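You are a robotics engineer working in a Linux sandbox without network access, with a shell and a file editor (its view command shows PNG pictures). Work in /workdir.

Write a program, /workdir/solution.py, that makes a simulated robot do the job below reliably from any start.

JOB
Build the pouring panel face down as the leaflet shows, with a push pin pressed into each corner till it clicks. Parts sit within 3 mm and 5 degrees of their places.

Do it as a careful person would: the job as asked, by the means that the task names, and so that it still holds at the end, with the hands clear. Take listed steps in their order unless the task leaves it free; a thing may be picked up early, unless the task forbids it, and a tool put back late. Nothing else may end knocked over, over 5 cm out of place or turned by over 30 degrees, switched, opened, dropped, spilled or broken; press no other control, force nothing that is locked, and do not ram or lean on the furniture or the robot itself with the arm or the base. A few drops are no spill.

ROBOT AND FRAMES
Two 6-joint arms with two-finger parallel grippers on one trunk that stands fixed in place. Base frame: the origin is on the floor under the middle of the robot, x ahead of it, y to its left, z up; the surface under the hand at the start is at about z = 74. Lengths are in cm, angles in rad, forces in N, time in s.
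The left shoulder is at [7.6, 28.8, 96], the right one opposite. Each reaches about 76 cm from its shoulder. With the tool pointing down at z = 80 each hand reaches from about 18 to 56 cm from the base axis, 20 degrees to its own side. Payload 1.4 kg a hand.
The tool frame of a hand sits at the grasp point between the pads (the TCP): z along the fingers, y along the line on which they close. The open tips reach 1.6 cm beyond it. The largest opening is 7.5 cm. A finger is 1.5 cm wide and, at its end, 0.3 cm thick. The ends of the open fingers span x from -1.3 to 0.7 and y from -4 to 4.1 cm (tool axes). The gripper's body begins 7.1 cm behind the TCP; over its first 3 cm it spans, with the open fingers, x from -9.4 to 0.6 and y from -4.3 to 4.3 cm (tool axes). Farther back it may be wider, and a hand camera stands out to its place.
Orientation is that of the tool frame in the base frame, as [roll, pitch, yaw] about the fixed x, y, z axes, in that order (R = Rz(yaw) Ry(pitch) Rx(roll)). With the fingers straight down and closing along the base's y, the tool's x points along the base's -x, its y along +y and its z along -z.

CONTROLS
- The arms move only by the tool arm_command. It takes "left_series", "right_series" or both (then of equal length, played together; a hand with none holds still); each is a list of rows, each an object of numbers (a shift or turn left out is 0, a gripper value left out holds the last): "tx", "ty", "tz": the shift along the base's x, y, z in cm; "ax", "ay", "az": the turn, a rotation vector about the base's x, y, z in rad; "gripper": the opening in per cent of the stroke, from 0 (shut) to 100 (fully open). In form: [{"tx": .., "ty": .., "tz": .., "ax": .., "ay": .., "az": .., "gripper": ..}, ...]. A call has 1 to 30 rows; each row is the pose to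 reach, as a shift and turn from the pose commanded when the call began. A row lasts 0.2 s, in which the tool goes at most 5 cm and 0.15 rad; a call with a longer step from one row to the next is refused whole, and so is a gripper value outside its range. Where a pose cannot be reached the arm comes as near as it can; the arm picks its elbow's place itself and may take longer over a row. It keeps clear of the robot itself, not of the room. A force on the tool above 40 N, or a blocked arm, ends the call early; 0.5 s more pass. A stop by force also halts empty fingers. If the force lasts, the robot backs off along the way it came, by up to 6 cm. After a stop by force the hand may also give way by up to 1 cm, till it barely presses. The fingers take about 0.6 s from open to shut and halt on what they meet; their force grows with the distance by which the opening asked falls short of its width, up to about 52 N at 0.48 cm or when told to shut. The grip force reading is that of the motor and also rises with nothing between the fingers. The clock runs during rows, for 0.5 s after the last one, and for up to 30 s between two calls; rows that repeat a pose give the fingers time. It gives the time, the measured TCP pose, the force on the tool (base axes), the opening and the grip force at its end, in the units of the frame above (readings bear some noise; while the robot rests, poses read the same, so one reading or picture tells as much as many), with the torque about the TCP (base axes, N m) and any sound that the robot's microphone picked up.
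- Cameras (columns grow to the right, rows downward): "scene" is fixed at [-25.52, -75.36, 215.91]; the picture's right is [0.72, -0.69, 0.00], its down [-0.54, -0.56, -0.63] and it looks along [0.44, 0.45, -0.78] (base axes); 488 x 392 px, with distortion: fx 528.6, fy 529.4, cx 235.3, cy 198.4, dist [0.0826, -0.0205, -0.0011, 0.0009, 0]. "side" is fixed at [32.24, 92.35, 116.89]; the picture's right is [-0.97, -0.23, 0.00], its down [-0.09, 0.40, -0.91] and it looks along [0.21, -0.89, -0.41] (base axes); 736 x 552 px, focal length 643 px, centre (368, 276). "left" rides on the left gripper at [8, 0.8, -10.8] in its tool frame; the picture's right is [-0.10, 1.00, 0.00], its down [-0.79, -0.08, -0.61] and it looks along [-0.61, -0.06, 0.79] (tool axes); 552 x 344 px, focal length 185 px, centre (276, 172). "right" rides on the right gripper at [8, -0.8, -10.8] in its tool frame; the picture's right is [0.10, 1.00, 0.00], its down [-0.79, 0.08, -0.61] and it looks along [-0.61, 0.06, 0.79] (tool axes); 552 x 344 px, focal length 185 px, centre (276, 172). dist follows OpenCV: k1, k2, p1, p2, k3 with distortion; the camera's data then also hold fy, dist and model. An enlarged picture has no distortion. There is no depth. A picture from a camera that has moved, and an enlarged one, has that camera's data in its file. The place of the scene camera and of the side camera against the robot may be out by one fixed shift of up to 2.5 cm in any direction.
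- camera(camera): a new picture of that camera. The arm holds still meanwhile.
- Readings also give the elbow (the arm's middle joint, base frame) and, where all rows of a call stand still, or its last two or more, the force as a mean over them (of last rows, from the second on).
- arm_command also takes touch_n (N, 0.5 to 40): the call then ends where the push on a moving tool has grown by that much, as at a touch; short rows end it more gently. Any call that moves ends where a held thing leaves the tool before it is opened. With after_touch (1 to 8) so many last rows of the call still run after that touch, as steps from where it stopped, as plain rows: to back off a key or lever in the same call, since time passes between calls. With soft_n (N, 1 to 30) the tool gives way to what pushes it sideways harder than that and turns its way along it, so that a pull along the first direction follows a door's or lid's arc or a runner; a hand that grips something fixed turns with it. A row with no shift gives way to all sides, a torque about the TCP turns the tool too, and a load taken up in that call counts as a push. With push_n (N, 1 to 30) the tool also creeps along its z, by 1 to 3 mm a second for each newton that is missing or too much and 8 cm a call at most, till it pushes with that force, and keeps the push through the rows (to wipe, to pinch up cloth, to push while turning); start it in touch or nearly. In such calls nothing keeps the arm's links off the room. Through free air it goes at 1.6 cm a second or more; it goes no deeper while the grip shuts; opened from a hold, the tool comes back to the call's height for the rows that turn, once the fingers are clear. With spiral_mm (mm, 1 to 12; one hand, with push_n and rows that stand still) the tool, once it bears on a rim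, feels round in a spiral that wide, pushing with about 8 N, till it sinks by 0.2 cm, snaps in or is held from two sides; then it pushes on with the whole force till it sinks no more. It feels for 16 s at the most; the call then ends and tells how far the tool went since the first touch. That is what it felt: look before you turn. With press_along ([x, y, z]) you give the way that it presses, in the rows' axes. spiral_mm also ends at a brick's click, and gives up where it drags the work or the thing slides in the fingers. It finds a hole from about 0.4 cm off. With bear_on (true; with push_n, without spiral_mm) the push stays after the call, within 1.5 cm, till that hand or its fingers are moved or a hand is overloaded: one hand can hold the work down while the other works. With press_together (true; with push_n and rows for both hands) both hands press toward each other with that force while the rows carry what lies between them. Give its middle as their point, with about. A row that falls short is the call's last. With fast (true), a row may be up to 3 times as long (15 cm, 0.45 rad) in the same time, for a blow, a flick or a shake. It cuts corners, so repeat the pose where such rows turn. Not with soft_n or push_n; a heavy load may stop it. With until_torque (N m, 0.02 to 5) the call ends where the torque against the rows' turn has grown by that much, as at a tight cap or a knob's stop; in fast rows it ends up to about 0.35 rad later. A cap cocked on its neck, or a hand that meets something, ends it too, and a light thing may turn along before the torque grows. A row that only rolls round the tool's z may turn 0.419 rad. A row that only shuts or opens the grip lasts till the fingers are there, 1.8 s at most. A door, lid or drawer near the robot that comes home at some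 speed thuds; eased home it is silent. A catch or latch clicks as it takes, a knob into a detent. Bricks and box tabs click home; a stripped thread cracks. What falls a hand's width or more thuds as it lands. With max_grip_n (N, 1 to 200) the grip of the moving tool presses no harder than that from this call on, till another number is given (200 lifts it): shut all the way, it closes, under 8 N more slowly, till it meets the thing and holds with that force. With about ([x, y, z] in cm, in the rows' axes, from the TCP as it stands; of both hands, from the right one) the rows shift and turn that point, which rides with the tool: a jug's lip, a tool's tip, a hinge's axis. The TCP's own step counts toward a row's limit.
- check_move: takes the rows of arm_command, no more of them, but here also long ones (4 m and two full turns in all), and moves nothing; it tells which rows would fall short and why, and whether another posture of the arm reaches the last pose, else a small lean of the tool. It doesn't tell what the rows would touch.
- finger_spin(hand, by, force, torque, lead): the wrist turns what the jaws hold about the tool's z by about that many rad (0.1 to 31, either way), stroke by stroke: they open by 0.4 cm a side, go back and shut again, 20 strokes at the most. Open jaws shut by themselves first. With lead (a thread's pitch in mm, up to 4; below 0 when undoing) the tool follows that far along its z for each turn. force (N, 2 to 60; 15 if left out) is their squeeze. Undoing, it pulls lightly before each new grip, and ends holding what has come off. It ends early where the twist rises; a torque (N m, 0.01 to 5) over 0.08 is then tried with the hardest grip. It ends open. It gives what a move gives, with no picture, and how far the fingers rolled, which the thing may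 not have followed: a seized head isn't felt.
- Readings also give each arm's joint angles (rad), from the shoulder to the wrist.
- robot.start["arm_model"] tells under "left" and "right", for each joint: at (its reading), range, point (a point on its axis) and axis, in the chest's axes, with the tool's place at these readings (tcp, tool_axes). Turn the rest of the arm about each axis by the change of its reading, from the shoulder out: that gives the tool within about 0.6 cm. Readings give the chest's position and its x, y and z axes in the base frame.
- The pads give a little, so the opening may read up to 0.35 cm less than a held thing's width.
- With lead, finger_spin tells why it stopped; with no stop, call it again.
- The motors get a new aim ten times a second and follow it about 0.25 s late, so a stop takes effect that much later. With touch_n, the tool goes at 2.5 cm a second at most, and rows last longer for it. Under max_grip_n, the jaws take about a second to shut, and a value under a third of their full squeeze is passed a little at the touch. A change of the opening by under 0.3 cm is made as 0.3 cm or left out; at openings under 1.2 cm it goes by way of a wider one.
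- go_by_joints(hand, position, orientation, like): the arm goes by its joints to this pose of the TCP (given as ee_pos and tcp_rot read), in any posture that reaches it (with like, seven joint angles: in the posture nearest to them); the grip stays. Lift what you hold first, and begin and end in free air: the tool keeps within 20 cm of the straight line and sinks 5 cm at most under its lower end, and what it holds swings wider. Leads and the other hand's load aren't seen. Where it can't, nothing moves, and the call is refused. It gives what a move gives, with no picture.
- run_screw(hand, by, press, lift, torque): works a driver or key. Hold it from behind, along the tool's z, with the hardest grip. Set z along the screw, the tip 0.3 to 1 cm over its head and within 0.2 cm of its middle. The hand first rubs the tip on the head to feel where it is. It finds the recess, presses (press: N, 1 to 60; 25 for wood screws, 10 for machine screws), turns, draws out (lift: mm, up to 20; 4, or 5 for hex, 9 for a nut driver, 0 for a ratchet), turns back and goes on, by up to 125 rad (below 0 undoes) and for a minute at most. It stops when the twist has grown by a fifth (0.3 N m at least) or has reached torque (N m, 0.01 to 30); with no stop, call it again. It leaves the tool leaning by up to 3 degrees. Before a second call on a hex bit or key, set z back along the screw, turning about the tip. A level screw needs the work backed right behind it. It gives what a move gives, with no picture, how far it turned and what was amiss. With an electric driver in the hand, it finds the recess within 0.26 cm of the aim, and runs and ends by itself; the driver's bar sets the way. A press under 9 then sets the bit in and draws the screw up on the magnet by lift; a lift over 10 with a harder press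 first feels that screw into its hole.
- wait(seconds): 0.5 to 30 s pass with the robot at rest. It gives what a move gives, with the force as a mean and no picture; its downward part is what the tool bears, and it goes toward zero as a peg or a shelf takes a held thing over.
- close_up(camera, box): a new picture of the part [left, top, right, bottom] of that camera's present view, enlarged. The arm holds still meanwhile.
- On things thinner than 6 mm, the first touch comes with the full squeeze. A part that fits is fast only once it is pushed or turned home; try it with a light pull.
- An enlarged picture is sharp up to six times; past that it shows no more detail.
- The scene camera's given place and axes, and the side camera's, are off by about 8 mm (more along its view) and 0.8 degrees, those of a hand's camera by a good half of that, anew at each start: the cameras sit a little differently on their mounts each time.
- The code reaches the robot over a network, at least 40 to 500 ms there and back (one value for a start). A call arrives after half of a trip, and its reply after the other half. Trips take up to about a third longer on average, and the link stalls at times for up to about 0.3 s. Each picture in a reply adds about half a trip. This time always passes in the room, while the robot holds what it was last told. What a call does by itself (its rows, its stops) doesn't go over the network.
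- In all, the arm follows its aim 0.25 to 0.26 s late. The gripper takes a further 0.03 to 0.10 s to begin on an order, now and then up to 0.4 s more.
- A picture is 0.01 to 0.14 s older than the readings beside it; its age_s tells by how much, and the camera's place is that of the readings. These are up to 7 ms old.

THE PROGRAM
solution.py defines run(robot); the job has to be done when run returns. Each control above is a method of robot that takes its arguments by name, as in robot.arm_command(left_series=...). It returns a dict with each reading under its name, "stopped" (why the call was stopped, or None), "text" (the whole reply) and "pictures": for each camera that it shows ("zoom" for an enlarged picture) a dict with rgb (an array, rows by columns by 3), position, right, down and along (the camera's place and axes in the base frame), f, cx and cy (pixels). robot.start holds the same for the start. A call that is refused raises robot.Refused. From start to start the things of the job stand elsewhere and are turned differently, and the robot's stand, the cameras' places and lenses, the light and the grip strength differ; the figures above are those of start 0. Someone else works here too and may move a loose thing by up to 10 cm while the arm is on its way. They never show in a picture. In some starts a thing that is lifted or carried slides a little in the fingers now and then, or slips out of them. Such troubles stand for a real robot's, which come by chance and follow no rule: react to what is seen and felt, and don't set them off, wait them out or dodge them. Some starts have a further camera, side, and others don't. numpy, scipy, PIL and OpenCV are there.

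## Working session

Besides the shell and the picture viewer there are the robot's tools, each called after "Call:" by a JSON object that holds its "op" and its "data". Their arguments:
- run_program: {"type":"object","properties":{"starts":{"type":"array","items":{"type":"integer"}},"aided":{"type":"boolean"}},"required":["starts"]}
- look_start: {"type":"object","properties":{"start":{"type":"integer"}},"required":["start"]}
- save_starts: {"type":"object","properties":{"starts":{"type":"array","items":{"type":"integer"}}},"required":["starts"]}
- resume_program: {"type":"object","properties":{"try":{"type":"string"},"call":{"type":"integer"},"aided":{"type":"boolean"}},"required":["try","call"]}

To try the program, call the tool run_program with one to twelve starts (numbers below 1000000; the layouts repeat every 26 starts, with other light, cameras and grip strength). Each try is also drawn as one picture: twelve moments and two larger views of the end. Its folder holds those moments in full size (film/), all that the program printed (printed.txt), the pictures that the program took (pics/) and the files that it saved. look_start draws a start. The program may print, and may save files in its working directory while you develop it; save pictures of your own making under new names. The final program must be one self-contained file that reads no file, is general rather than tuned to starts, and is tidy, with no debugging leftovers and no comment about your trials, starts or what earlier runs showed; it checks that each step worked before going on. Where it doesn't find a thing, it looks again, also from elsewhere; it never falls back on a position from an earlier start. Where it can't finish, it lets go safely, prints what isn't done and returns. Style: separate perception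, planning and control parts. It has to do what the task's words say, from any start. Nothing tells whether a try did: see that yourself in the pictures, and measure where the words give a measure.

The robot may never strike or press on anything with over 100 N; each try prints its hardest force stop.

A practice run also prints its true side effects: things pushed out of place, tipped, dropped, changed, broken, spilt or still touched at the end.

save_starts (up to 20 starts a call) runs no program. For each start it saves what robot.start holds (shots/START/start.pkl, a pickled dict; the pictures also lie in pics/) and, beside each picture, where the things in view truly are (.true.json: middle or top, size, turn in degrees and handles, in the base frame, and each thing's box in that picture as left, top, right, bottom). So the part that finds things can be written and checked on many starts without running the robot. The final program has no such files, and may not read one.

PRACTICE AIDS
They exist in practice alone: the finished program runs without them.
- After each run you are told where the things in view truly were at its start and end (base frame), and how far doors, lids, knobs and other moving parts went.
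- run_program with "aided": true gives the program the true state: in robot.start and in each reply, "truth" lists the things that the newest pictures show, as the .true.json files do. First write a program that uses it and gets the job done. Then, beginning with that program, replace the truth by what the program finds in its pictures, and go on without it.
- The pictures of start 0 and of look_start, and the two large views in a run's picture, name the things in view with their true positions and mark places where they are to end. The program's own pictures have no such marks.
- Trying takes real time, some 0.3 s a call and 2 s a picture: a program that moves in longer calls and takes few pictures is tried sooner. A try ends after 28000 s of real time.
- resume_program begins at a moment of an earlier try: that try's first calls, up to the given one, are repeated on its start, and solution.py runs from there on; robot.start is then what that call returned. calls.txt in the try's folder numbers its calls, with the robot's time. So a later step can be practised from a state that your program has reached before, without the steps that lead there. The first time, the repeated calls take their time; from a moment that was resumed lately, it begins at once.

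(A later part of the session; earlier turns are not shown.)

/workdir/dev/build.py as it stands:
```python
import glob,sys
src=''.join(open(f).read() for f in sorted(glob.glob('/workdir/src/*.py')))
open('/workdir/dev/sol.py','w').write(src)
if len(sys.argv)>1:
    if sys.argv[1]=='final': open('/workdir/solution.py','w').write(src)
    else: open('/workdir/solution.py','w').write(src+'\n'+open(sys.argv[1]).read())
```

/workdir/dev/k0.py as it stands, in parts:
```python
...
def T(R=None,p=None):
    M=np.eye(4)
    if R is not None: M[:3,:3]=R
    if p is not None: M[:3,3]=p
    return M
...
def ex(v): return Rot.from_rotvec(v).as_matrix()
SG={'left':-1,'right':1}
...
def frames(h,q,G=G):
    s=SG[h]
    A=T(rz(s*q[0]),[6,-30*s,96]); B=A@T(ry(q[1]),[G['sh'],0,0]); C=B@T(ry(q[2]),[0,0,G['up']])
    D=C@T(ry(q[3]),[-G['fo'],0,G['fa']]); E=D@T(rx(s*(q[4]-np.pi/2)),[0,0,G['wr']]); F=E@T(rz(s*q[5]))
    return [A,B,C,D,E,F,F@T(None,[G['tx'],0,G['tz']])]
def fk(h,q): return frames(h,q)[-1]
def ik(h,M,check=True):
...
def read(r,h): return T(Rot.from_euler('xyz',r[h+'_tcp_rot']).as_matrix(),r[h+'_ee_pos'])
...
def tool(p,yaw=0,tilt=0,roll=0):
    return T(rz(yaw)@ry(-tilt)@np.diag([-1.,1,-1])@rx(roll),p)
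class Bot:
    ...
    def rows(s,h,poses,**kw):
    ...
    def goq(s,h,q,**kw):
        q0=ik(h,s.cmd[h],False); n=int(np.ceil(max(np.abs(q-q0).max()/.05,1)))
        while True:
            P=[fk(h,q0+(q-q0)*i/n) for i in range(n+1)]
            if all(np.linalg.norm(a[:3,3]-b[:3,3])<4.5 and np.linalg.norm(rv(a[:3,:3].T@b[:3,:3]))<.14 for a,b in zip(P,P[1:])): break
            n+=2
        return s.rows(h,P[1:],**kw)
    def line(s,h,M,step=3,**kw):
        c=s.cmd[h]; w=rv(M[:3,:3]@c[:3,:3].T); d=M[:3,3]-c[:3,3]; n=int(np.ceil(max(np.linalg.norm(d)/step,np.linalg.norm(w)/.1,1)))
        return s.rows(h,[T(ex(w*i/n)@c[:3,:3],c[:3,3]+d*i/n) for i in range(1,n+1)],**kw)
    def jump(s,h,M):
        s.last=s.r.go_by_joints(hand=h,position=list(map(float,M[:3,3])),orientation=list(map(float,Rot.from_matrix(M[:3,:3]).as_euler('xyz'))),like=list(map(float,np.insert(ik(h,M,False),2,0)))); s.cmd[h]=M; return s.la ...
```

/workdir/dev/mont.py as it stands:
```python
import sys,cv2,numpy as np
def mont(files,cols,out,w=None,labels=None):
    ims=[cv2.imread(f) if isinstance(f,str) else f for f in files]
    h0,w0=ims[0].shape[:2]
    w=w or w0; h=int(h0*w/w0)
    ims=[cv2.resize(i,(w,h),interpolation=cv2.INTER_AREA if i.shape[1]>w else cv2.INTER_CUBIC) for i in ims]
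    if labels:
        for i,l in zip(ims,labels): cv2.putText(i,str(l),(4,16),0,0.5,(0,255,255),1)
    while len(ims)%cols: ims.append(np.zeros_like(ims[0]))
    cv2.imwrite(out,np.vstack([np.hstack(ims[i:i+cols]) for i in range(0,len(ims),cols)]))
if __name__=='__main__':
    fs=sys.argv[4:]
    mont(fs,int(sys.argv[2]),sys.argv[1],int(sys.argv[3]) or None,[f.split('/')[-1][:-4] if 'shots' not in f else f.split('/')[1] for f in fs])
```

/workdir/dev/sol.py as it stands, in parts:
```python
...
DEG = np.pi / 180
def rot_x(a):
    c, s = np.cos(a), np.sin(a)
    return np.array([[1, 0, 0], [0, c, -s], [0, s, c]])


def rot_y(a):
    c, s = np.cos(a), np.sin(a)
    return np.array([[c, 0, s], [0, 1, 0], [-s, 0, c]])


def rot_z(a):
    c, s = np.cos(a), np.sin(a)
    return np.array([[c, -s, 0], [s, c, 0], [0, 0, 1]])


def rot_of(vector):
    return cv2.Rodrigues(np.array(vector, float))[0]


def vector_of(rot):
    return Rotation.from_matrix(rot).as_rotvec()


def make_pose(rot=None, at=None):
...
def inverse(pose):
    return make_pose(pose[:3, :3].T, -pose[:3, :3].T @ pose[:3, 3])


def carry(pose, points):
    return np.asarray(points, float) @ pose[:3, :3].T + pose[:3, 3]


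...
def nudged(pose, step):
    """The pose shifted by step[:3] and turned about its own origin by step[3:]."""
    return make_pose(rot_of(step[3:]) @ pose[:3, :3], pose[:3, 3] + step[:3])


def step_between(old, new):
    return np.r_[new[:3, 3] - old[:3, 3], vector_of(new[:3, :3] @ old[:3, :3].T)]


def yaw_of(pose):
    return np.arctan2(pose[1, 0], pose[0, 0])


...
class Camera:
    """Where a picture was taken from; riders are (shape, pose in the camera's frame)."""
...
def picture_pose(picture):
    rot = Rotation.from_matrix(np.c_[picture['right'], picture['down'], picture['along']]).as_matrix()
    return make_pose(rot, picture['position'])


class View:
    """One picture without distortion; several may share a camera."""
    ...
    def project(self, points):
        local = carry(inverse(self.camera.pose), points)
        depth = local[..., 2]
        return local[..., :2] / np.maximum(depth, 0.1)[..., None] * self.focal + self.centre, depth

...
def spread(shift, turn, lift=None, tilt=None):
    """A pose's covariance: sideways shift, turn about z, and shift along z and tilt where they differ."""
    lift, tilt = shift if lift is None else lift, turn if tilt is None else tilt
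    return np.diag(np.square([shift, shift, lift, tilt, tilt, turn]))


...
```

View /workdir/tmp/a.png

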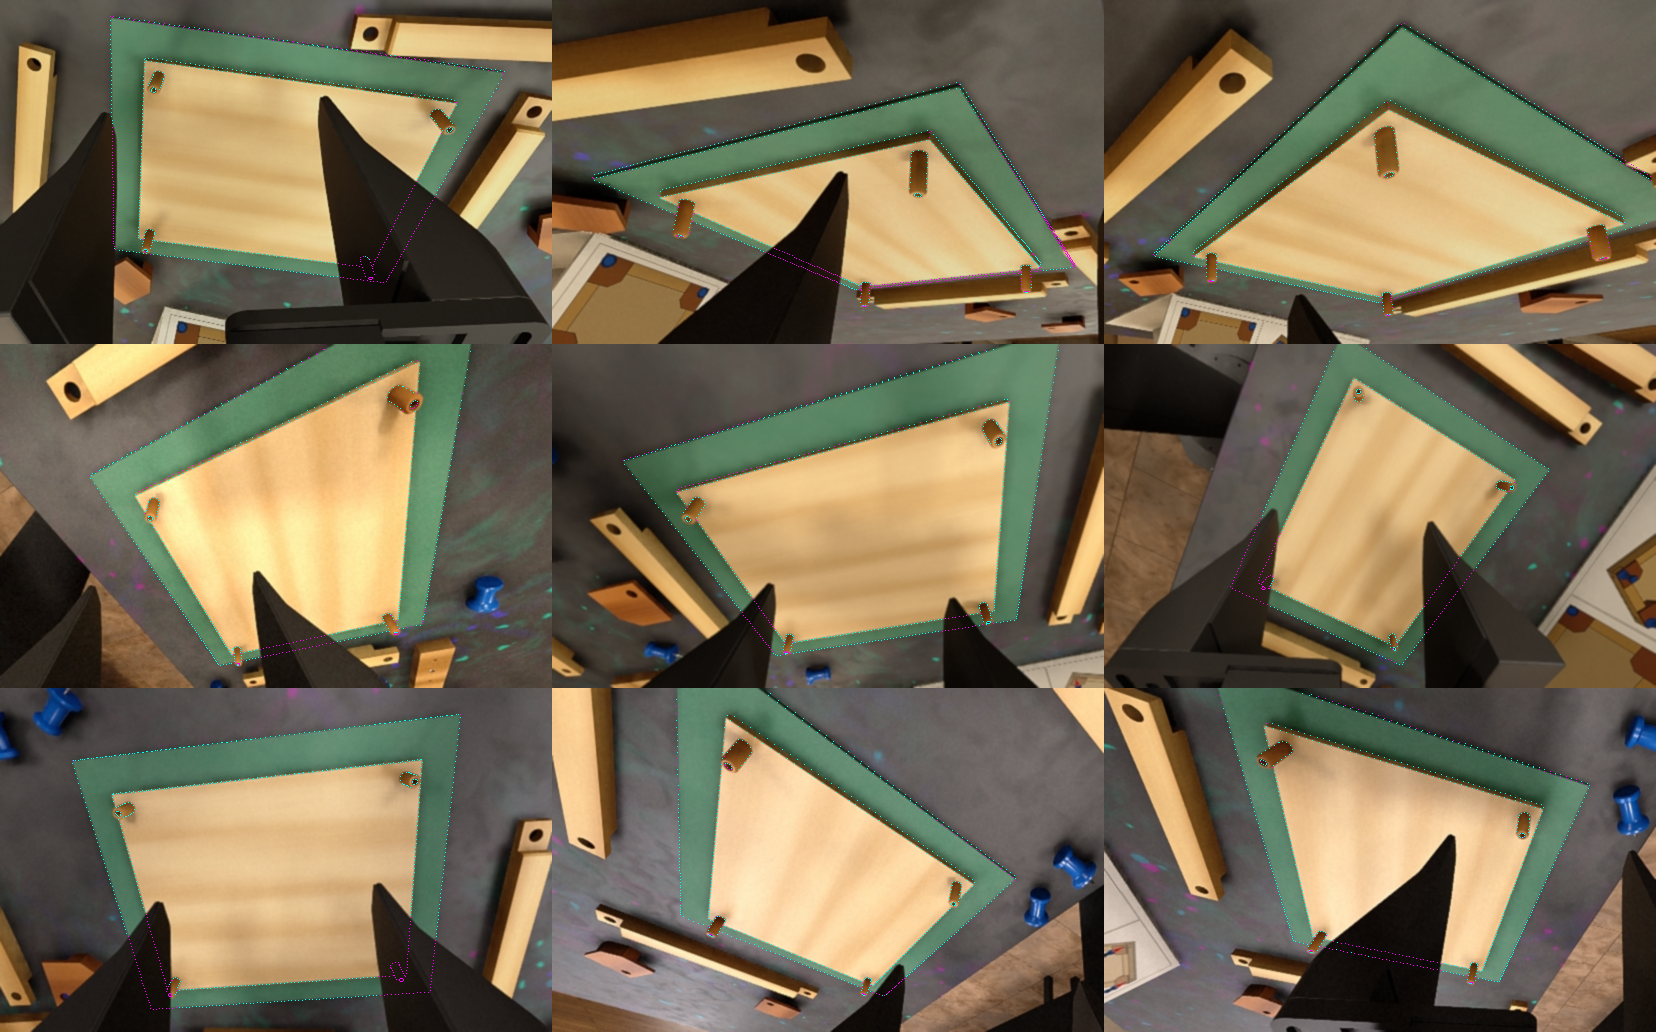

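```bash
cd /workdir; cat > dev/errmodel.py <<'E'
import sys; sys.path.insert(0,'/workdir/dev')
import k0,pickle
from sol import *
np.set_printoptions(suppress=True,linewidth=220,precision=2)
def grav(h,q):
    F=k0.frames(h,q); n=F[0][:3,1]
    pts=[(1,carry(F[1],[0,0,13]),1.2),(2,carry(F[2],[-5,0,12]),1.0),(3,carry(F[3],[0,0,5]),.45),(4,carry(F[4],[0,0,3]),.35),(5,carry(F[5],[0,0,8]),.7)]
    ax=[F[0][:3,2],n,n,n,F[4][:3,0]*k0.SG[h],F[5][:3,2]]
    return np.array([sum(m*np.cross(p-F[j][:3,3],[0,0,-.098])@ax[j] for k,p,m in pts if k>=j) for j in range(6)])
for run in sys.argv[1:]:
  L=pickle.load(open(f'{run}/fit.pkl','rb'))
  for h in ('left','right'):
    E=[e for e in L if e['h']==h]
    X=[inverse(k0.read(e['r'],h))@e['given'] for e in E]; X=make_pose(Rotation.from_matrix([x[:3,:3] for x in X]).mean().as_matrix(),np.mean([x[:3,3] for x in X],0))
    print(run,h,'X',X[:3,3],vector_of(X[:3,:3]).round(4).tolist())
    for src in ('read','given'):
      Q=np.array([k0.ik(h,k0.read(e['r'],h) if src=='read' else e['given']@inverse(X),False) for e in E])
      Gr=np.array([grav(h,q) for q in Q]); Sg=np.array([np.sign(e['q']-e['q0'])*(e['kind']=='go') for e in E])
      for mode in ('off','off+g','off+g+base','off+g+b','off+g+b+sg'):
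        def model(x,i):
            q=Q[i]+x[:6]
            if 'g' in mode: q=q+x[12:18]*Gr[i]
            if '+b' in mode and 'base' not in mode: q=q+x[18:24]*Sg[i]
            if 'sg' in mode: q=q+x[30:36]*np.tanh(Gr[i]/.1)
            M=k0.fk(h,q)@X@make_pose(rot_of(x[9:12]),x[6:9])
            if 'base' in mode: M=make_pose(rot_of(x[27:30]),x[24:27])@M
            return M
        def res(x): return np.r_[np.concatenate([step_between(model(x,i),e['true'])*[1,1,1,20,20,20] for i,e in enumerate(E)])/.05,x*np.r_[[10]*6,[2]*3,[50]*3,[10]*12,[.1]*3,[10]*9]]
        r=least_squares(res,np.zeros(36),loss='soft_l1'); R=r.fun[:-36].reshape(-1,6)*.05
        print('  ',src,mode.ljust(11),'mm',10*R[:,:3].std(0),'deg',R[:,3:].std(0)/20/DEG, *(['off',r.x[:6]/DEG,'mount',r.x[6:9],r.x[9:12]/DEG,'g',r.x[13:17]/DEG,'b',r.x[18:24]/DEG,'sg',r.x[31:35]/DEG] if mode=='off+g+b+sg' else []))
E
export OMP_NUM_THREADS=1 OPENBLAS_NUM_THREADS=1; python3 dev/errmodel.py runs/006_start{0,8}
```

```text
runs/006_start0 left X [  7.92   0.85 -10.81] [-0.4958, -0.5483, 1.6014]
   read off         mm [1.83 3.13 3.81] deg [0.29 0.32 0.16]
   read off+g       mm [1.77 3.39 1.63] deg [0.33 0.43 0.16]
   read off+g+base  mm [0.81 0.75 0.78] deg [0.1  0.1  0.13]
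   read off+g+b     mm [1.73 3.39 1.61] deg [0.32 0.43 0.16]
   read off+g+b+sg  mm [1.76 3.42 1.62] deg [0.31 0.42 0.16] off [ 1.25 -2.34  2.02 -3.66  1.51  0.2 ] mount [-0.16 -0.43 -0.08] [ 0.17 -0.07  0.15] g [ 0.24 -0.21  0.6  -0.79] b [-0.03 -0.05 -0.08 -0.02  0.01 -0.09] sg [-2.34  2.02  0.16  0.25]
   given off         mm [1.92 3.4  4.05] deg [0.31 0.33 0.17]
   given off+g       mm [1.84 3.69 1.67] deg [0.36 0.47 0.17]
   given off+g+base  mm [0.82 0.71 0.79] deg [0.1  0.1  0.14]
   given off+g+b     mm [1.8  3.69 1.65] deg [0.35 0.48 0.17]
   given off+g+b+sg  mm [1.83 3.73 1.66] deg [0.34 0.46 0.17] off [ 1.36 -2.51  2.24 -3.73  1.6   0.25] mount [-0.1  -0.43 -0.04] [ 0.14 -0.08  0.06] g [ 0.25 -0.24  0.66 -0.93] b [-0.02 -0.04 -0.07  0.    0.01 -0.09] sg [-2.51  2.24  0.16  0.31]
runs/006_start0 right X [  7.96  -0.73 -10.81] [-0.5323, -0.4838, 1.4156]
   read off         mm [1.47 2.04 1.83] deg [0.23 0.22 0.22]
   read off+g       mm [1.3  1.92 1.67] deg [0.26 0.2  0.23]
   read off+g+base  mm [0.65 0.71 0.63] deg [0.1  0.12 0.12]
   read off+g+b     mm [1.1  1.42 1.56] deg [0.27 0.2  0.17]
   read off+g+b+sg  mm [1.04 1.39 1.5 ] deg [0.29 0.17 0.17] off [ 0.24  0.86 -1.41  2.44  3.26  0.15] mount [-0.51 -0.12  0.18] [-0.25 -0.08  0.5 ] g [-0.01  0.18 -0.04 -0.82] b [-0.25 -0.    0.18  0.1  -0.08 -0.04] sg [ 0.86 -1.41  0.3   0.04]
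   given off         mm [1.39 2.01 1.72] deg [0.23 0.23 0.22]
   given off+g       mm [1.24 1.89 1.59] deg [0.27 0.19 0.23]
   given off+g+base  mm [0.62 0.71 0.64] deg [0.09 0.11 0.12]
   given off+g+b     mm [1.06 1.41 1.5 ] deg [0.27 0.18 0.17]
   given off+g+b+sg  mm [1.   1.38 1.44] deg [0.29 0.16 0.17] off [ 0.16  0.81 -1.29  2.36  3.25  0.1 ] mount [-0.49 -0.12  0.19] [-0.23 -0.06  0.5 ] g [-0.01  0.16  0.04 -1.16] b [-0.24 -0.01  0.15  0.07 -0.06 -0.02] sg [ 0.81 -1.29  0.26  0.12]
runs/006_start8 left X [  7.89   0.77 -10.79] [-0.4971, -0.5477, 1.6013]
   read off         mm [1.38 1.88 1.52] deg [0.16 0.21 0.16]
   read off+g       mm [1.17 1.87 1.27] deg [0.17 0.22 0.17]
   read off+g+base  mm [0.6  0.73 0.38] deg [0.07 0.1  0.14]
   read off+g+b     mm [1.04 1.62 1.19] deg [0.16 0.23 0.09]
   read off+g+b+sg  mm [1.02 1.6  1.18] deg [0.16 0.23 0.09] off [-0.74  0.7  -1.76  2.19 -0.97 -0.75] mount [ 0.12 -0.17  0.82] [ 0.04  0.02 -0.1 ] g [-0.01  0.39  0.14 -0.6 ] b [-0.19 -0.04  0.14 -0.01 -0.04 -0.02] sg [ 0.7  -1.76  0.1   0.11]
   given off         mm [1.43 1.76 1.37] deg [0.15 0.22 0.16]
   given off+g       mm [1.24 1.73 1.19] deg [0.15 0.21 0.16]
   given off+g+base  mm [0.58 0.73 0.36] deg [0.06 0.09 0.13]
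   given off+g+b     mm [1.13 1.54 1.09] deg [0.15 0.22 0.09]
   given off+g+b+sg  mm [1.11 1.52 1.07] deg [0.15 0.24 0.09] off [-0.86  0.64 -1.67  1.97 -0.92 -0.89] mount [ 0.13 -0.08  0.8 ] [-0.04  0.01 -0.12] g [-0.01  0.43  0.04 -0.45] b [-0.18 -0.03  0.13 -0.   -0.04 -0.02] sg [ 0.64 -1.67  0.1   0.11]
runs/006_start8 right X [  7.94  -0.82 -10.82] [-0.5329, -0.4838, 1.415]
   read off         mm [0.87 1.75 2.23] deg [0.24 0.29 0.15]
   read off+g       mm [0.77 1.83 0.94] deg [0.28 0.23 0.15]
   read off+g+base  mm [0.62 0.6  0.48] deg [0.07 0.1  0.11]
   read off+g+b     mm [0.74 1.86 0.94] deg [0.28 0.23 0.13]
   read off+g+b+sg  mm [0.74 1.87 0.92] deg [0.28 0.23 0.13] off [ 1.42 -1.68  1.16 -2.82  1.57 -0.96] mount [-0.02 -0.25 -0.12] [0.31 0.13 0.09] g [ 0.2  -0.09  0.62  0.74] b [-0.05 -0.04 -0.04  0.01  0.03 -0.02] sg [-1.68  1.16 -0.04  0.04]
   given off         mm [0.92 1.81 2.39] deg [0.23 0.3  0.15]
   given off+g       mm [0.85 1.89 0.95] deg [0.29 0.24 0.15]
   given off+g+base  mm [0.64 0.54 0.45] deg [0.07 0.1  0.11]
   given off+g+b     mm [0.81 1.91 0.94] deg [0.29 0.23 0.13]
   given off+g+b+sg  mm [0.82 1.92 0.93] deg [0.28 0.23 0.13] off [ 1.45 -1.82  1.33 -2.92  1.51 -0.98] mount [-0.06 -0.22 -0.1 ] [0.3  0.07 0.1 ] g [ 0.21 -0.1   0.66  1.06] b [-0.04 -0.05 -0.06  0.01  0.04 -0.02] sg [-1.82  1.33 -0.05 -0.  ]
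```

```bash
cd /workdir; python3 - <<'E'
s=open('dev/errmodel.py').read()
s=s.replace("('off','off+g','off+g+base','off+g+b','off+g+b+sg')","('off+g+base+B',)").replace("if '+b' in mode and 'base' not in mode","if '+B' in mode").replace("if mode=='off+g+b+sg' else []","").replace("'sg',r.x[31:35]/DEG","'base',r.x[24:27]+np.cross(r.x[27:30],[6,-30*k0.SG[h],96]),r.x[27:30]/DEG").replace("'off',r.x","'\\n       off',r.x")
open('dev/errmodel.py','w').write(s)
E
export OMP_NUM_THREADS=1 OPENBLAS_NUM_THREADS=1; python3 dev/errmodel.py runs/006_start{0,1,8}
```

```text
runs/006_start0 left X [  7.92   0.85 -10.81] [-0.4958, -0.5483, 1.6014]
   read off+g+base+B mm [0.7  0.51 0.73] deg [0.1  0.1  0.06] 
       off [ 0.01  0.58 -0.29 -3.02  0.74 -0.85] mount [-0.09 -0.21 -0.01] [ 0.39 -0.02  0.15] g [0.04 0.03 0.54 0.96] b [-0.14 -0.04 -0.01 -0.02 -0.03 -0.04] base [-1.41 -0.16  0.03] [ 0.01 -1.28 -0.13]
   given off+g+base+B mm [0.71 0.47 0.74] deg [0.09 0.11 0.06] 
       off [ 0.03  0.62 -0.36 -3.02  0.81 -0.9 ] mount [-0.04 -0.16 -0.01] [ 0.38 -0.01  0.09] g [0.04 0.05 0.51 0.9 ] b [-0.14 -0.03 -0.01 -0.   -0.03 -0.04] base [-1.53 -0.2  -0.01] [ 0.01 -1.28 -0.13]
runs/006_start0 right X [  7.96  -0.73 -10.81] [-0.5323, -0.4838, 1.4156]
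   read off+g+base+B mm [0.48 0.48 0.51] deg [0.09 0.12 0.06] 
       off [0.16 0.45 0.08 2.43 2.53 0.76] mount [-0.54 -0.1   0.07] [-0.25 -0.07  0.57] g [ 0.05 -0.02  0.63  1.17] b [-0.15 -0.06 -0.   -0.02 -0.08 -0.03] base [ 0.96  0.08 -0.45] [ 0.04 -1.36  0.64]
   given off+g+base+B mm [0.45 0.47 0.52] deg [0.08 0.1  0.05] 
       off [0.15 0.57 0.   2.32 2.5  0.78] mount [-0.5  -0.09  0.09] [-0.2  -0.07  0.54] g [0.05 0.   0.63 1.25] b [-0.15 -0.06 -0.01 -0.02 -0.07 -0.02] base [ 0.95 -0.02 -0.41] [ 0.11 -1.43  0.65]
runs/006_start1 left X [  7.98   0.88 -10.83] [-0.4956, -0.5471, 1.603]
   read off+g+base+B mm [0.82 0.6  0.74] deg [0.11 0.15 0.07] 
       off [ 0.23  0.52 -0.58  3.07  3.01 -2.89] mount [0.23 0.07 0.69] [-0.21  0.21  0.  ] g [0.04 0.17 0.57 1.82] b [-0.13 -0.04 -0.01 -0.05 -0.03 -0.04] base [ 1.28 -0.33 -0.25] [-0.07 -1.53 -0.8 ]
   given off+g+base+B mm [0.81 0.58 0.72] deg [0.11 0.13 0.07] 
       off [ 0.22  0.44 -0.49  3.05  3.01 -2.95] mount [0.32 0.08 0.64] [-0.16  0.25 -0.05] g [0.05 0.14 0.62 1.76] b [-0.13 -0.04 -0.01 -0.06 -0.03 -0.04] base [ 1.22 -0.46 -0.33] [-0.09 -1.56 -0.8 ]
runs/006_start1 right X [  7.99  -0.74 -10.83] [-0.5336, -0.484, 1.4167]
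   read off+g+base+B mm [0.46 0.46 0.58] deg [0.11 0.11 0.05] 
       off [-0.51 -0.34 -0.3   2.18 -2.78 -2.28] mount [0.12 0.3  0.5 ] [ 0.03  0.13 -0.2 ] g [0.06 0.03 0.5  0.97] b [-0.17 -0.04 -0.01 -0.04 -0.05 -0.05] base [ 0.8  -0.14 -0.42] [ 0.04 -0.39 -0.24]
   given off+g+base+B mm [0.43 0.48 0.58] deg [0.1  0.1  0.04] 
       off [-0.5  -0.33 -0.38  2.16 -2.72 -2.24] mount [0.15 0.31 0.46] [ 0.04  0.15 -0.22] g [0.06 0.05 0.51 0.89] b [-0.17 -0.04 -0.02 -0.03 -0.06 -0.05] base [ 0.87 -0.18 -0.46] [ 0.05 -0.38 -0.22]
runs/006_start8 left X [  7.89   0.77 -10.79] [-0.4971, -0.5477, 1.6013]
   read off+g+base+B mm [0.56 0.37 0.34] deg [0.06 0.1  0.06] 
       off [-0.3   0.05  0.05  1.61 -1.49 -0.27] mount [ 0.1  -0.08  0.68] [-0.03  0.01 -0.11] g [0.05 0.1  0.64 1.08] b [-0.16 -0.03  0.   -0.01 -0.04 -0.05] base [ 0.84  0.26 -0.17] [ 0.34 -0.84 -0.04]
   given off+g+base+B mm [0.55 0.36 0.33] deg [0.05 0.1  0.05] 
       off [-0.29  0.02 -0.09  1.6  -1.46 -0.27] mount [0.1  0.   0.73] [-0.05  0.02 -0.1 ] g [0.05 0.13 0.62 1.07] b [-0.16 -0.03  0.   -0.01 -0.03 -0.04] base [ 0.77  0.39 -0.19] [ 0.34 -0.79 -0.03]
runs/006_start8 right X [  7.94  -0.82 -10.82] [-0.5329, -0.4838, 1.415]
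   read off+g+base+B mm [0.57 0.35 0.45] deg [0.07 0.09 0.05] 
       off [ 0.05  0.48 -0.   -2.52  0.75 -2.03] mount [-0.06 -0.14 -0.26] [0.28 0.14 0.11] g [0.03 0.02 0.39 0.88] b [-0.12 -0.02 -0.01 -0.   -0.03 -0.02] base [-0.99  0.23  0.09] [-0.06 -0.97  0.15]
   given off+g+base+B mm [0.59 0.31 0.42] deg [0.07 0.09 0.04] 
       off [ 0.07  0.46  0.04 -2.52  0.71 -2.06] mount [-0.1  -0.09 -0.26] [0.29 0.09 0.12] g [0.04 0.01 0.44 0.96] b [-0.12 -0.02 -0.02  0.   -0.03 -0.02] base [-1.05  0.18  0.05] [-0.06 -0.97  0.16]
```

```bash
cd /workdir; cat > dev/exp_servo.py <<'E'
from k0 import *
import pickle
def run(robot):
    b=Bot(robot); rng=np.random.default_rng(1); log=[]; pics=[]
    park={h:tool([22,-52*SG[h],100],yaw=-.9*SG[h]) for h in SG}
    for h in SG: b.jump(h,park[h])
    def shot(tag,h,boxes):
        r=robot.wait(seconds=.5)
        for box in boxes: pics.append(dict(tag=tag,h=h,r=r,pic=robot.close_up(camera=h,box=box)['pictures']['zoom']))
    # gripper portraits: the right camera looks at the left hand
    b.jump('right',tool([36,-8,92],yaw=1.57,tilt=.75))
    for yaw,g in ((0,100),(0,20),(-1.57,100),(-1.57,20),(1.0,20)):
        b.goq('left',ik('left',tool([38,16,86],yaw=yaw)),gripper=g); b.rows('left',[b.cmd['left']]*3)
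        shot(f'L{yaw},{g}','right',[[0,0,552,344],[138,60,414,232]])
    b.jump('right',park['right'])
    b.jump('left',tool([44,7,82]))
    for g in (100,70,32,20,0):
        b.rows('left',[b.cmd['left']]*4,gripper=g); shot(f'own{g}','left',[[0,0,552,344],[184,100,368,215]])
    d=np.array([4,10,8,4,6,6])*1e-3
    for M0 in (tool([52,12,83],tilt=.4),tool([40,5,83],yaw=-1.57)):
      for mode in 'ABCD':
        for k in range(6):
            b.line('left',T(M0[:3,:3],M0[:3,3]+[0,0,2]))
            M=T(ex(rng.normal(0,.005,3))@M0[:3,:3],M0[:3,3]+rng.normal(0,.2,3)); q=ik('left',M); r=b.line('left',M); c=q.copy(); hist=[]
            for it in range(7):
                R=read(r,'left'); qr=ik('left',R,False); e=q-qr; hist.append((c.copy(),qr,q,R[:3,3]-M[:3,3]))
                if it==6: break
                if mode=='A': c=c+e; seq=[c,c]
                if mode=='B':
                    lead=(c-qr)*np.sign(e); c=np.where(np.abs(e)>.0008,qr+np.sign(e)*np.maximum(lead,.7*d)+.8*e,c); seq=[c,c]
                if mode=='C':
                    c=c+e*(.7 if it else 0); seq=[c+d*a for a in (1.4,-1.2,1,-.8,.6,-.4,.2,0)]
                if mode=='D':
                    c=c+.6*e; seq=[c]*4
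                r=b.rows('left',[fk('left',x) for x in seq])
            log.append((mode,hist))
    pickle.dump(dict(log=log,pics=pics),open('log.pkl','wb'))
E
cat > solution.py <<'E'
import sys; sys.path.insert(0,'/workdir/dev')
from exp_servo import run
E
```

```text
(no output)
```

Call:
{"op": "run_program", "data": {"starts": [0]}}

```text
start 0: the program ran to its end; ended at 527 s after 435 calls; force stops 0; side effects: none; picture: runs/007_start0/film.png
truly, at the start (base frame, cm): long bar middle [48.2, 25.6, 75.0], turned -2.0 degrees; short bar middle [46.8, -15.7, 75.0], turned -10.0 degrees; long bar middle [31.2, 22.4, 75.0], turned -84.0 degrees; short bar middle [42.4, -22.8, 75.0], turned 173.0 degrees; corner block middle [40.2, 48.9, 74.9], turned -85.0 degrees; corner block middle [48.1, 35.8, 74.9], turned 115.0 degrees; corner block middle [40.4, -34.1, 74.9], turned 173.0 degrees; corner block middle [63.6, -6.9, 74.9], turned -136.0 degrees; blue push pin middle [80.3, -24.5, 75.2], turned 36.0 degrees; blue push pin middle [49.7, -37.0, 75.2], turned -102.0 degrees; blue push pin middle [62.1, -37.1, 75.2], turned -127.0 degrees; blue push pin middle [50.1, -29.1, 75.2], turned -92.0 degrees; birch panel middle [47.0, 7.0, 75.9], turned -90.0 degrees
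truly, at the end (base frame, cm): long bar middle [48.2, 25.6, 75.0], turned -2.0 degrees; short bar middle [46.8, -15.7, 75.0], turned -10.0 degrees; long bar middle [31.2, 22.4, 75.0], turned -84.0 degrees; short bar middle [42.4, -22.8, 75.0], turned 173.0 degrees; corner block middle [40.2, 48.9, 74.9], turned -85.0 degrees; corner block middle [48.1, 35.8, 74.9], turned 115.0 degrees; corner block middle [40.4, -34.1, 74.9], turned 173.0 degrees; corner block middle [63.6, -6.9, 74.9], turned -136.0 degrees; blue push pin middle [80.3, -24.5, 75.2], turned 36.0 degrees; blue push pin middle [49.7, -37.0, 75.2], turned -102.0 degrees; blue push pin middle [62.1, -37.1, 75.2], turned -127.0 degrees; blue push pin middle [50.1, -29.1, 75.2], turned -92.0 degrees; birch panel middle [47.0, 7.0, 75.9], turned -90.0 degrees; panel leaflet middle [81.8, 17.1, 87.3], turned -99.0 degrees
```

```bash
cd /workdir; cat > tmp/t.py <<'E'
import sys; sys.path.insert(0,'dev')
from k0 import *
from mont import mont
np.set_printoptions(suppress=True,linewidth=200,precision=2)
D=pickle.load(open('runs/007_start0/log.pkl','rb'))
for half in (D['log'][:24],D['log'][24:]):
  for mode in 'ABCD':
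    E=np.array([[x[3] for x in h] for m,h in half if m==mode]); Q=np.array([[x[1]-x[2] for x in h] for m,h in half if m==mode])
    print(mode,'xy mm',10*np.sqrt((E[...,:2]**2).sum(-1).mean(0)),'z',10*np.sqrt((E[...,2]**2).mean(0)),'q',1e3*np.sqrt((Q[:,3:]**2).mean((0,1))))
for m,h in (D['log'][1],D['log'][7],D['log'][19]):
    print(m)
    for c,qr,q,e in h: print((1e3*(c-q)).round(1),(1e3*(qr-q)).round(1),10*e)
mont([p['pic']['rgb'][...,::-1] for p in D['pics'][1:10:2]+D['pics'][10:14]+D['pics'][16:19]],3,'tmp/a.png')
E
python3 tmp/t.py
```

```text
A xy mm [2.9  1.71 1.96 1.75 1.29 1.24 1.06] z [5.58 2.57 3.41 2.51 2.02 1.6  1.61] q [0.72 3.76 2.01 3.23 1.69 2.43]
B xy mm [2.07 1.26 1.14 0.83 1.25 0.92 1.09] z [4.51 1.82 1.38 1.28 1.1  0.67 0.93] q [1.15 1.73 3.4  2.91 2.38 2.11]
C xy mm [2.82 1.6  1.6  2.04 1.85 1.06 1.01] z [6.29 1.2  1.4  2.71 2.09 1.02 1.1 ] q [1.14 2.06 6.55 4.14 1.07 1.98]
D xy mm [3.56 0.98 0.89 1.04 0.95 0.98 1.15] z [5.49 1.95 0.75 0.95 0.95 0.92 0.75] q [0.93 2.22 5.86 4.68 1.98 1.78]
A xy mm [2.26 1.58 0.96 0.93 0.92 1.1  1.21] z [3.3  2.07 0.96 0.93 1.61 1.54 1.1 ] q [0.75 2.39 5.47 3.61 1.84 1.89]
B xy mm [3.49 1.33 1.51 1.33 1.68 0.99 1.25] z [6.26 1.45 1.65 2.52 1.87 0.96 1.09] q [1.46 3.23 5.53 3.58 2.26 1.29]
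C xy mm [2.65 1.66 1.11 0.85 1.38 1.01 1.35] z [5.87 1.78 1.39 0.98 1.74 1.05 1.13] q [1.48 2.03 5.42 3.96 1.47 2.37]
D xy mm [2.68 1.23 1.5  1.39 1.32 1.17 1.45] z [6.08 1.76 1.48 1.75 1.74 1.57 1.2 ] q [1.22 3.39 4.58 2.22 1.65 1.72]
A
[0. 0. 0. 0. 0. 0.] [ -0.6 -12.7  -3.5  -4.3   2.7  -3.1] [ 3.71 -0.56  7.31]
[ 0.6 12.7  3.5  4.3 -2.7  3.1] [-2.   8.3  0.2 -1.9 -0.1 -2.1] [-0.29  1.24 -3.89]
[ 2.6  4.4  3.3  6.3 -2.6  5.2] [-1.4  7.4  8.4 -3.1 -3.7 -1.6] [-2.69  1.24 -5.79]
[ 4.  -2.9 -5.2  9.3  1.   6.8] [ 1.6  6.7  4.2  4.3 -0.  -0.5] [-3.29  0.54 -4.59]
[ 2.4 -9.7 -9.4  5.   1.1  7.4] [ 1.1  8.  -0.1  5.2  0.1  5.4] [-2.29  0.14 -3.99]
[  1.3 -17.7  -9.3  -0.2   1.    2. ] [-0.9 -0.8 -2.9 -5.4 -1.5  1.2] [ 2.21 -0.76  1.51]
[  2.2 -16.8  -6.4   5.2   2.4   0.8] [ 0.5 -4.7  0.2 -6.4 -0.6  1.2] [ 1.81 -1.16  2.51]
B
[0. 0. 0. 0. 0. 0.] [-0.4 -5.9  1.4 -3.8  1.6 -1.7] [1.31 0.03 2.61]
[ 0.   5.8 -5.3  3.  -3.9  3.9] [ 0.1 -6.1  4.1  1.9  0.4  0.8] [-0.89  0.33  1.61]
[ 0.  10.7 -8.6 -2.4 -3.9  3.9] [ 0.2  3.  -5.7  4.2 -1.  -0.8] [ 0.31 -0.37  0.01]
[ 0.  -6.4  4.5 -5.8  4.   3.9] [ 0.5  1.5  5.6 -8.4  3.2  1.1] [ 0.11  0.23 -1.89]
[ 0.  -7.6 -4.5  1.1 -3.6 -4. ] [ 1.6  0.7  7.1 -1.1  4.   1.3] [-1.99  0.63 -2.29]
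[ -2.5  -7.6 -10.2   2.6  -6.8  -5.1] [-1.3  1.8 -1.7  1.4 -6.7 -5.8] [-0.19 -0.17 -0.49]
[ 2.5 -9.   5.3 -2.5  2.9  3. ] [ 2.3 -0.3  3.5 -1.9 -1.4  1.2] [-1.09 -1.07 -0.79]
D
[0. 0. 0. 0. 0. 0.] [ 1.4 -7.3 -1.5 -2.5  4.7  3.5] [ 1.86 -0.83  4.07]
[-0.8  4.4  0.9  1.5 -2.8 -2.1] [ 1.1 -6.5  4.8 -5.5  1.3 -0.1] [ 0.46 -0.53  1.97]
[-1.5  8.2 -2.   4.8 -3.6 -2.1] [ 1.4 -1.   5.2 -3.8  1.2 -0.4] [-0.74 -0.23 -0.83]
[-2.3  8.8 -5.1  7.1 -4.3 -1.8] [ 0.5  2.5 -0.2  0.5  2.  -0.9] [-0.34  0.27 -1.13]
[-2.6  7.4 -5.   6.8 -5.5 -1.3] [-0.6  1.7 -2.6  1.2  1.1 -0.5] [ 0.46  0.37 -0.13]
[-2.3  6.3 -3.5  6.  -6.2 -1. ] [-0.2  1.7 -2.5  1.2  1.3 -0. ] [ 0.36  0.17 -0.13]
[-2.2  5.3 -2.   5.3 -6.9 -1. ] [-0.2  1.7 -2.5  1.2  1.3 -0. ] [ 0.36  0.17 -0.13]
```

View /workdir/tmp/a.png

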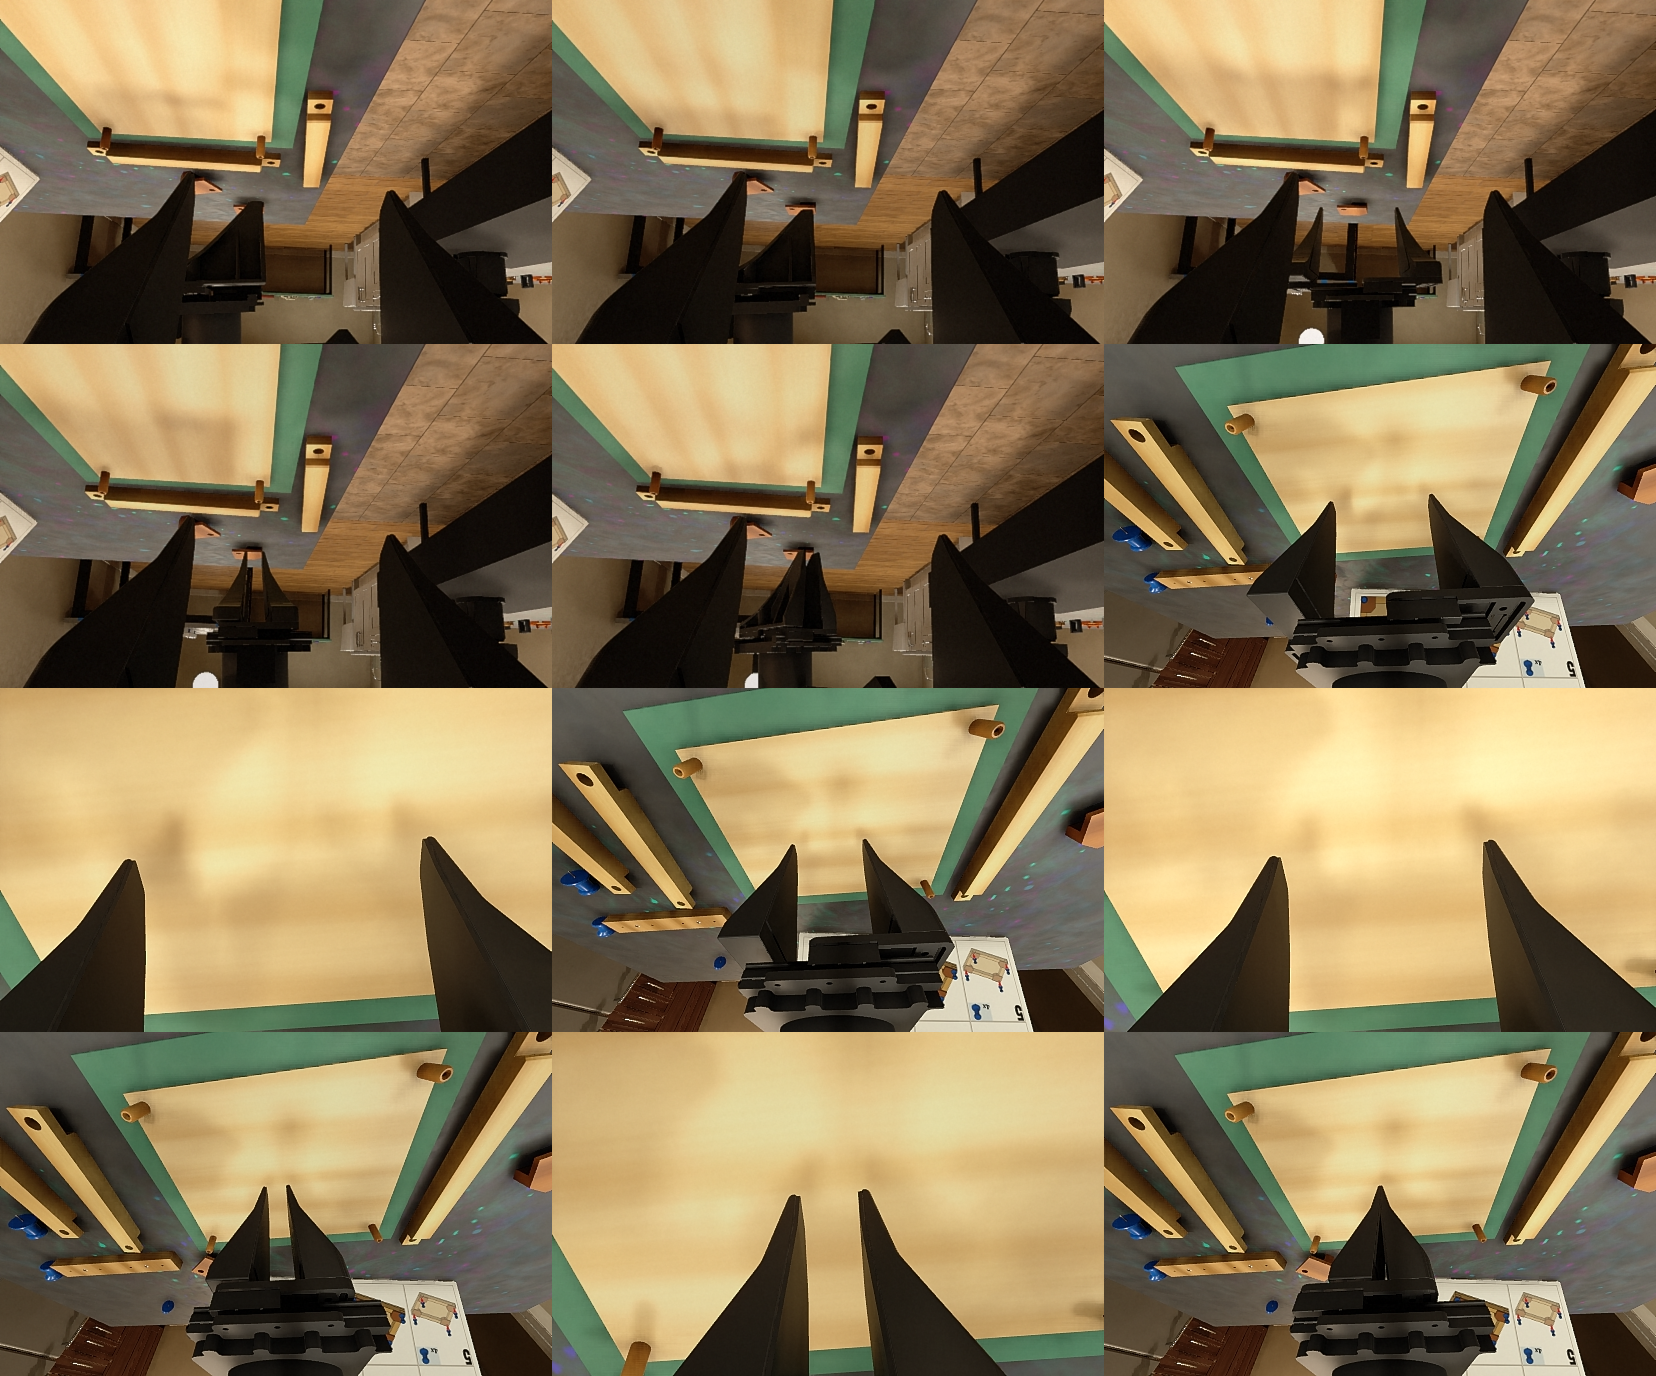

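```bash
cd /workdir; cat > src/e_kinematics.py <<'E'

# =============================================================== kinematics

SHOULDER_OUT, UPPER_ARM, FOREARM, FOREARM_OFFSET, WRIST = 2.0, 26.4, 24.5, 6.0, 7.4
WRIST_TO_TCP = np.array([4.4, 0.0, 16.63])
LINK_MASSES = ((1, (0, 0, 13), 1.2), (2, (-5, 0, 12), 1.0), (3, (0, 0, 5), 0.45), (4, (0, 0, 3), 0.35),
               (5, (0, 0, 8), 0.7))

# What the motors' readings leave out, each with its usual size and its spread.
ZERO, BASE, SAG, PLAY, MOUNT = slice(0, 6), slice(6, 12), slice(12, 16), 16, slice(17, 23)
ERROR_MEAN = np.r_[np.zeros(10), -DEG, 0, np.array([0.05, 0.05, 0.55, 1.1, 0.15]) * DEG, np.zeros(6)]
ERROR_SPREAD = np.r_[np.array([0.5, 0.6, 0.6, 3, 3, 3]) * DEG, 1.2, 0.6, 0.5, np.array([0.3, 0.6, 0.6]) * DEG,
                     np.array([0.03, 0.07, 0.12, 0.35, 0.03]) * DEG, 0.4, 0.4, 0.5, np.full(3, 0.4 * DEG)]


def read_pose(reply, name):
    return make_pose(Rotation.from_euler('xyz', reply[name + '_tcp_rot']).as_matrix(), reply[name + '_ee_pos'])


def tool_pose(at, yaw=0.0, lean=0.0):
    """Fingers down and the camera behind them, facing yaw; lean swings the fingers that way."""
    return make_pose(rot_z(yaw) @ rot_y(-lean) @ np.diag([-1.0, 1.0, -1.0]), at)


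class Arm:
    """One arm: as its motors see it (frames, solve), and as it truly stands (links, tool, motors_for)."""

    def __init__(self, name, start):
        model = start['arm_model'][name]
        self.name = name
        self.side = -1 if name == 'left' else 1
        self.low, self.high = np.delete(model['range'], 2, axis=0).T
        self.root = np.array(start['chest position']) + [*model['point'][0][:2], model['point'][1][2]]
        self.errors = ERROR_MEAN.copy()
        self.nominal_mount = inverse(read_pose(start, name)) @ picture_pose(start['pictures'][name])

    def frames(self, q):
        steps = (make_pose(rot_z(self.side * q[0]), self.root),
                 make_pose(rot_y(q[1]), (SHOULDER_OUT, 0, 0)),
                 make_pose(rot_y(q[2]), (0, 0, UPPER_ARM)),
                 make_pose(rot_y(q[3]), (-FOREARM_OFFSET, 0, FOREARM)),
                 make_pose(rot_x(self.side * (q[4] - np.pi / 2)), (0, 0, WRIST)),
                 make_pose(rot_z(self.side * q[5])),
                 make_pose(None, WRIST_TO_TCP))
        return list(itertools.accumulate(steps, np.matmul))

    def solve(self, pose):
        """The joint angles for a tool pose, elbow up, or None beyond the arm's length."""
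        wrist = pose[:3, 3] - pose[:3, :3] @ WRIST_TO_TCP - self.root
        heading = np.arctan2(wrist[1], wrist[0])
        local = rot_z(-heading) @ pose[:3, :3]
        pitch = np.arctan2(local[0, 2], local[2, 2]) % (2 * np.pi)
        swing = -np.arcsin(np.clip(local[1, 2], -1, 1))
        roll = yaw_of(rot_x(-swing) @ rot_y(-pitch) @ local)
        out = np.hypot(wrist[0], wrist[1]) - SHOULDER_OUT - WRIST * np.sin(pitch)
        up = wrist[2] - WRIST * np.cos(pitch)
        forearm = np.hypot(FOREARM, FOREARM_OFFSET)
        cosine = (out ** 2 + up ** 2 - UPPER_ARM ** 2 - forearm ** 2) / (2 * UPPER_ARM * forearm)
        if abs(cosine) > 1:
            return None
        bend = np.arccos(cosine)
        shoulder = np.arctan2(out, up) - np.arctan2(forearm * np.sin(bend), UPPER_ARM + forearm * cosine)
        elbow = bend + np.arctan2(FOREARM_OFFSET, FOREARM)
        return np.array([self.side * heading, shoulder, elbow, pitch - shoulder - elbow,
                         np.pi / 2 + self.side * swing, self.side * roll])

    def slack(self, q, errors):
        """How far the links stand from the motors' angles."""
        frames = self.frames(q)
        slack = errors[ZERO].copy()
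        for joint, give in zip((1, 2, 3, 4), errors[SAG]):
            axis = frames[4][:3, 0] * self.side if joint == 4 else frames[0][:3, 1]
            lever = sum(mass * (frames[link][:3, :3] @ at + frames[link][:3, 3] - frames[joint][:3, 3])
                        for link, at, mass in LINK_MASSES if link >= joint)
            slack[joint] += give * 0.098 * (lever[0] * axis[1] - lever[1] * axis[0])
        return slack

    def base_error(self, errors):
        return nudged(make_pose(None, self.root), errors[BASE]) @ make_pose(None, -self.root)

    def links(self, q, play=0.0, errors=None):
        """The true frames; play, from -1 to 1, tells on which side the first joint's gear bears."""
        errors = self.errors if errors is None else errors
        angles = q + self.slack(q, errors)
        angles[0] -= play * errors[PLAY]
        base = self.base_error(errors)
        return [base @ frame for frame in self.frames(angles)]

    def tool(self, q, play=0.0):
        return self.links(q, play)[-1]

    def mount(self, errors=None):
        """The camera's pose in the tool frame."""
        return nudged(self.nominal_mount, (self.errors if errors is None else errors)[MOUNT])

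    def motors_for(self, pose):
        angles = self.solve(inverse(self.base_error(self.errors)) @ pose)
        return None if angles is None else angles - self.slack(angles - self.errors[ZERO], self.errors)

E
python3 dev/build.py
cat > dev/calfull.py <<'E'
"""full offline calibration from a fit.pkl"""
from sol import *
import pickle
def calfull(run,h):
    D=pickle.load(open(f'{run}/log.pkl','rb')); L=[e for e in pickle.load(open(f'{run}/fit.pkl','rb')) if e['h']==h]
    a=Arm(h,D['start']); Q=[a.solve(read_pose(e['r'],h)) for e in L]; P=[np.sign(e['q']-e['q0'])[0]*(e['kind']=='go') for e in L]
    def res(z):
        x=ERROR_MEAN+z*ERROR_SPREAD
        return np.r_[np.concatenate([step_between(a.links(q,p,x)[-1]@a.mount(x),e['true'])*[1,1,1,30,30,30]/.06 for q,p,e in zip(Q,P,L)]),z]
    r=least_squares(res,np.zeros(23),loss='soft_l1'); a.errors=ERROR_MEAN+r.x*ERROR_SPREAD
    return a,r
if __name__=='__main__':
    np.set_printoptions(suppress=True,linewidth=200,precision=1)
    out={}
    for s in (0,1,8):
        for h in('left','right'):
            a,r=calfull(f'/workdir/runs/006_start{s}',h); print(s,h,r.fun[:-23].reshape(-1,6).std(0),r.x); out[s,h]=a
    pickle.dump(out,open('/workdir/tmp/arms.pkl','wb'))
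E
export OMP_NUM_THREADS=1 OPENBLAS_NUM_THREADS=1; (cd dev; python3 calfull.py)
cat > dev/exp_port.py <<'E'
from k0 import *
import sol,pickle
def run(robot):
    b=Bot(robot); pics=[]; A=pickle.load(open('/workdir/tmp/arms.pkl','rb')); a=A[1,'right']; l=A[1,'left']
    b.jump('left',tool([22,52,100],yaw=.9))
    cam=robot.start['pictures']['side']; v=sol.View(cam,sol.Camera(sol.picture_pose(cam))); az=np.arctan2(cam['along'][1],cam['along'][0])
    for yaw,g in ((az-np.pi/2,100),(az,100),(az,0)):
        M=tool([36,-22,96],yaw=yaw); q=a.motors_for(M); b.jump('right',fk('right',q)); b.rows('right',[b.cmd['right']]*4,gripper=g); r=robot.wait(seconds=.5)
        for c,w in ((M[:3,3]+[0,0,13],230),(M[:3,3]+[0,0,2],75)):
            u=v.project(c)[0]; u[1]=max(u[1],w*.75); pics.append(dict(r=r,pic=robot.close_up(camera='side',box=[int(x) for x in (u[0]-w,u[1]-w*.75,u[0]+w,u[1]+w*.75)])['pictures']['zoom']))
    pickle.dump(pics,open('log.pkl','wb'))
E
cat > solution.py <<'E'
import sys; sys.path.insert(0,'/workdir/dev')
from exp_port import run
E
```

```text
0 left [1.2 0.9 1.3 0.9 0.9 0.6] [ 0.1  1.  -0.5 -1.   0.2 -0.3 -1.2 -0.2  0.   0.1 -0.4 -0.2 -0.5 -0.3  0.2 -0.2 -0.4  0.7 -0.2  0.3 -0.5  0.7  0.1]
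0 right [0.8 0.8 1.  0.9 1.1 0.6] [ 0.6  0.6 -0.4  0.8  0.8  0.4  0.8  0.1 -0.9 -0.1 -0.5  0.8 -0.2  0.2  0.2  0.3 -0.4 -0.2 -1.7  0.2 -0.9 -0.3  0.2]
1 left [1.3 1.  1.4 1.  1.2 0.7] [ 0.7  0.6 -0.   1.   1.  -0.9  1.1 -0.6 -0.6 -0.1 -0.8 -1.  -0.1  0.2  0.9  1.9 -0.8 -1.1  0.5  0.9 -0.2 -0.6 -0. ]
1 right [0.8 0.8 1.  1.1 1.  0.5] [-0.6 -0.5 -0.4  0.7 -0.9 -0.8  0.7 -0.2 -0.8  0.2  1.  -0.7  0.1 -0.4 -0.2  0.   0.1 -1.5  0.5  0.5  0.2  0.  -0.2]
8 left [1.  0.6 0.6 0.6 0.9 0.5] [-0.2  0.2  0.3  0.5 -0.5 -0.1  0.7  0.4 -0.4  1.1  0.2  0.3 -0.3  0.3  0.7  0.2 -0.1 -1.   0.5  1.2  0.1  0.  -0.1]
8 right [1.  0.6 0.8 0.6 0.8 0.5] [ 0.2  0.7 -0.1 -0.8  0.3 -0.7 -0.8  0.4  0.1 -0.2  0.1  0.2 -0.4 -0.3 -1.1 -0.4 -0.9  0.7 -0.4 -0.2 -0.5  0.9 -0. ]
```

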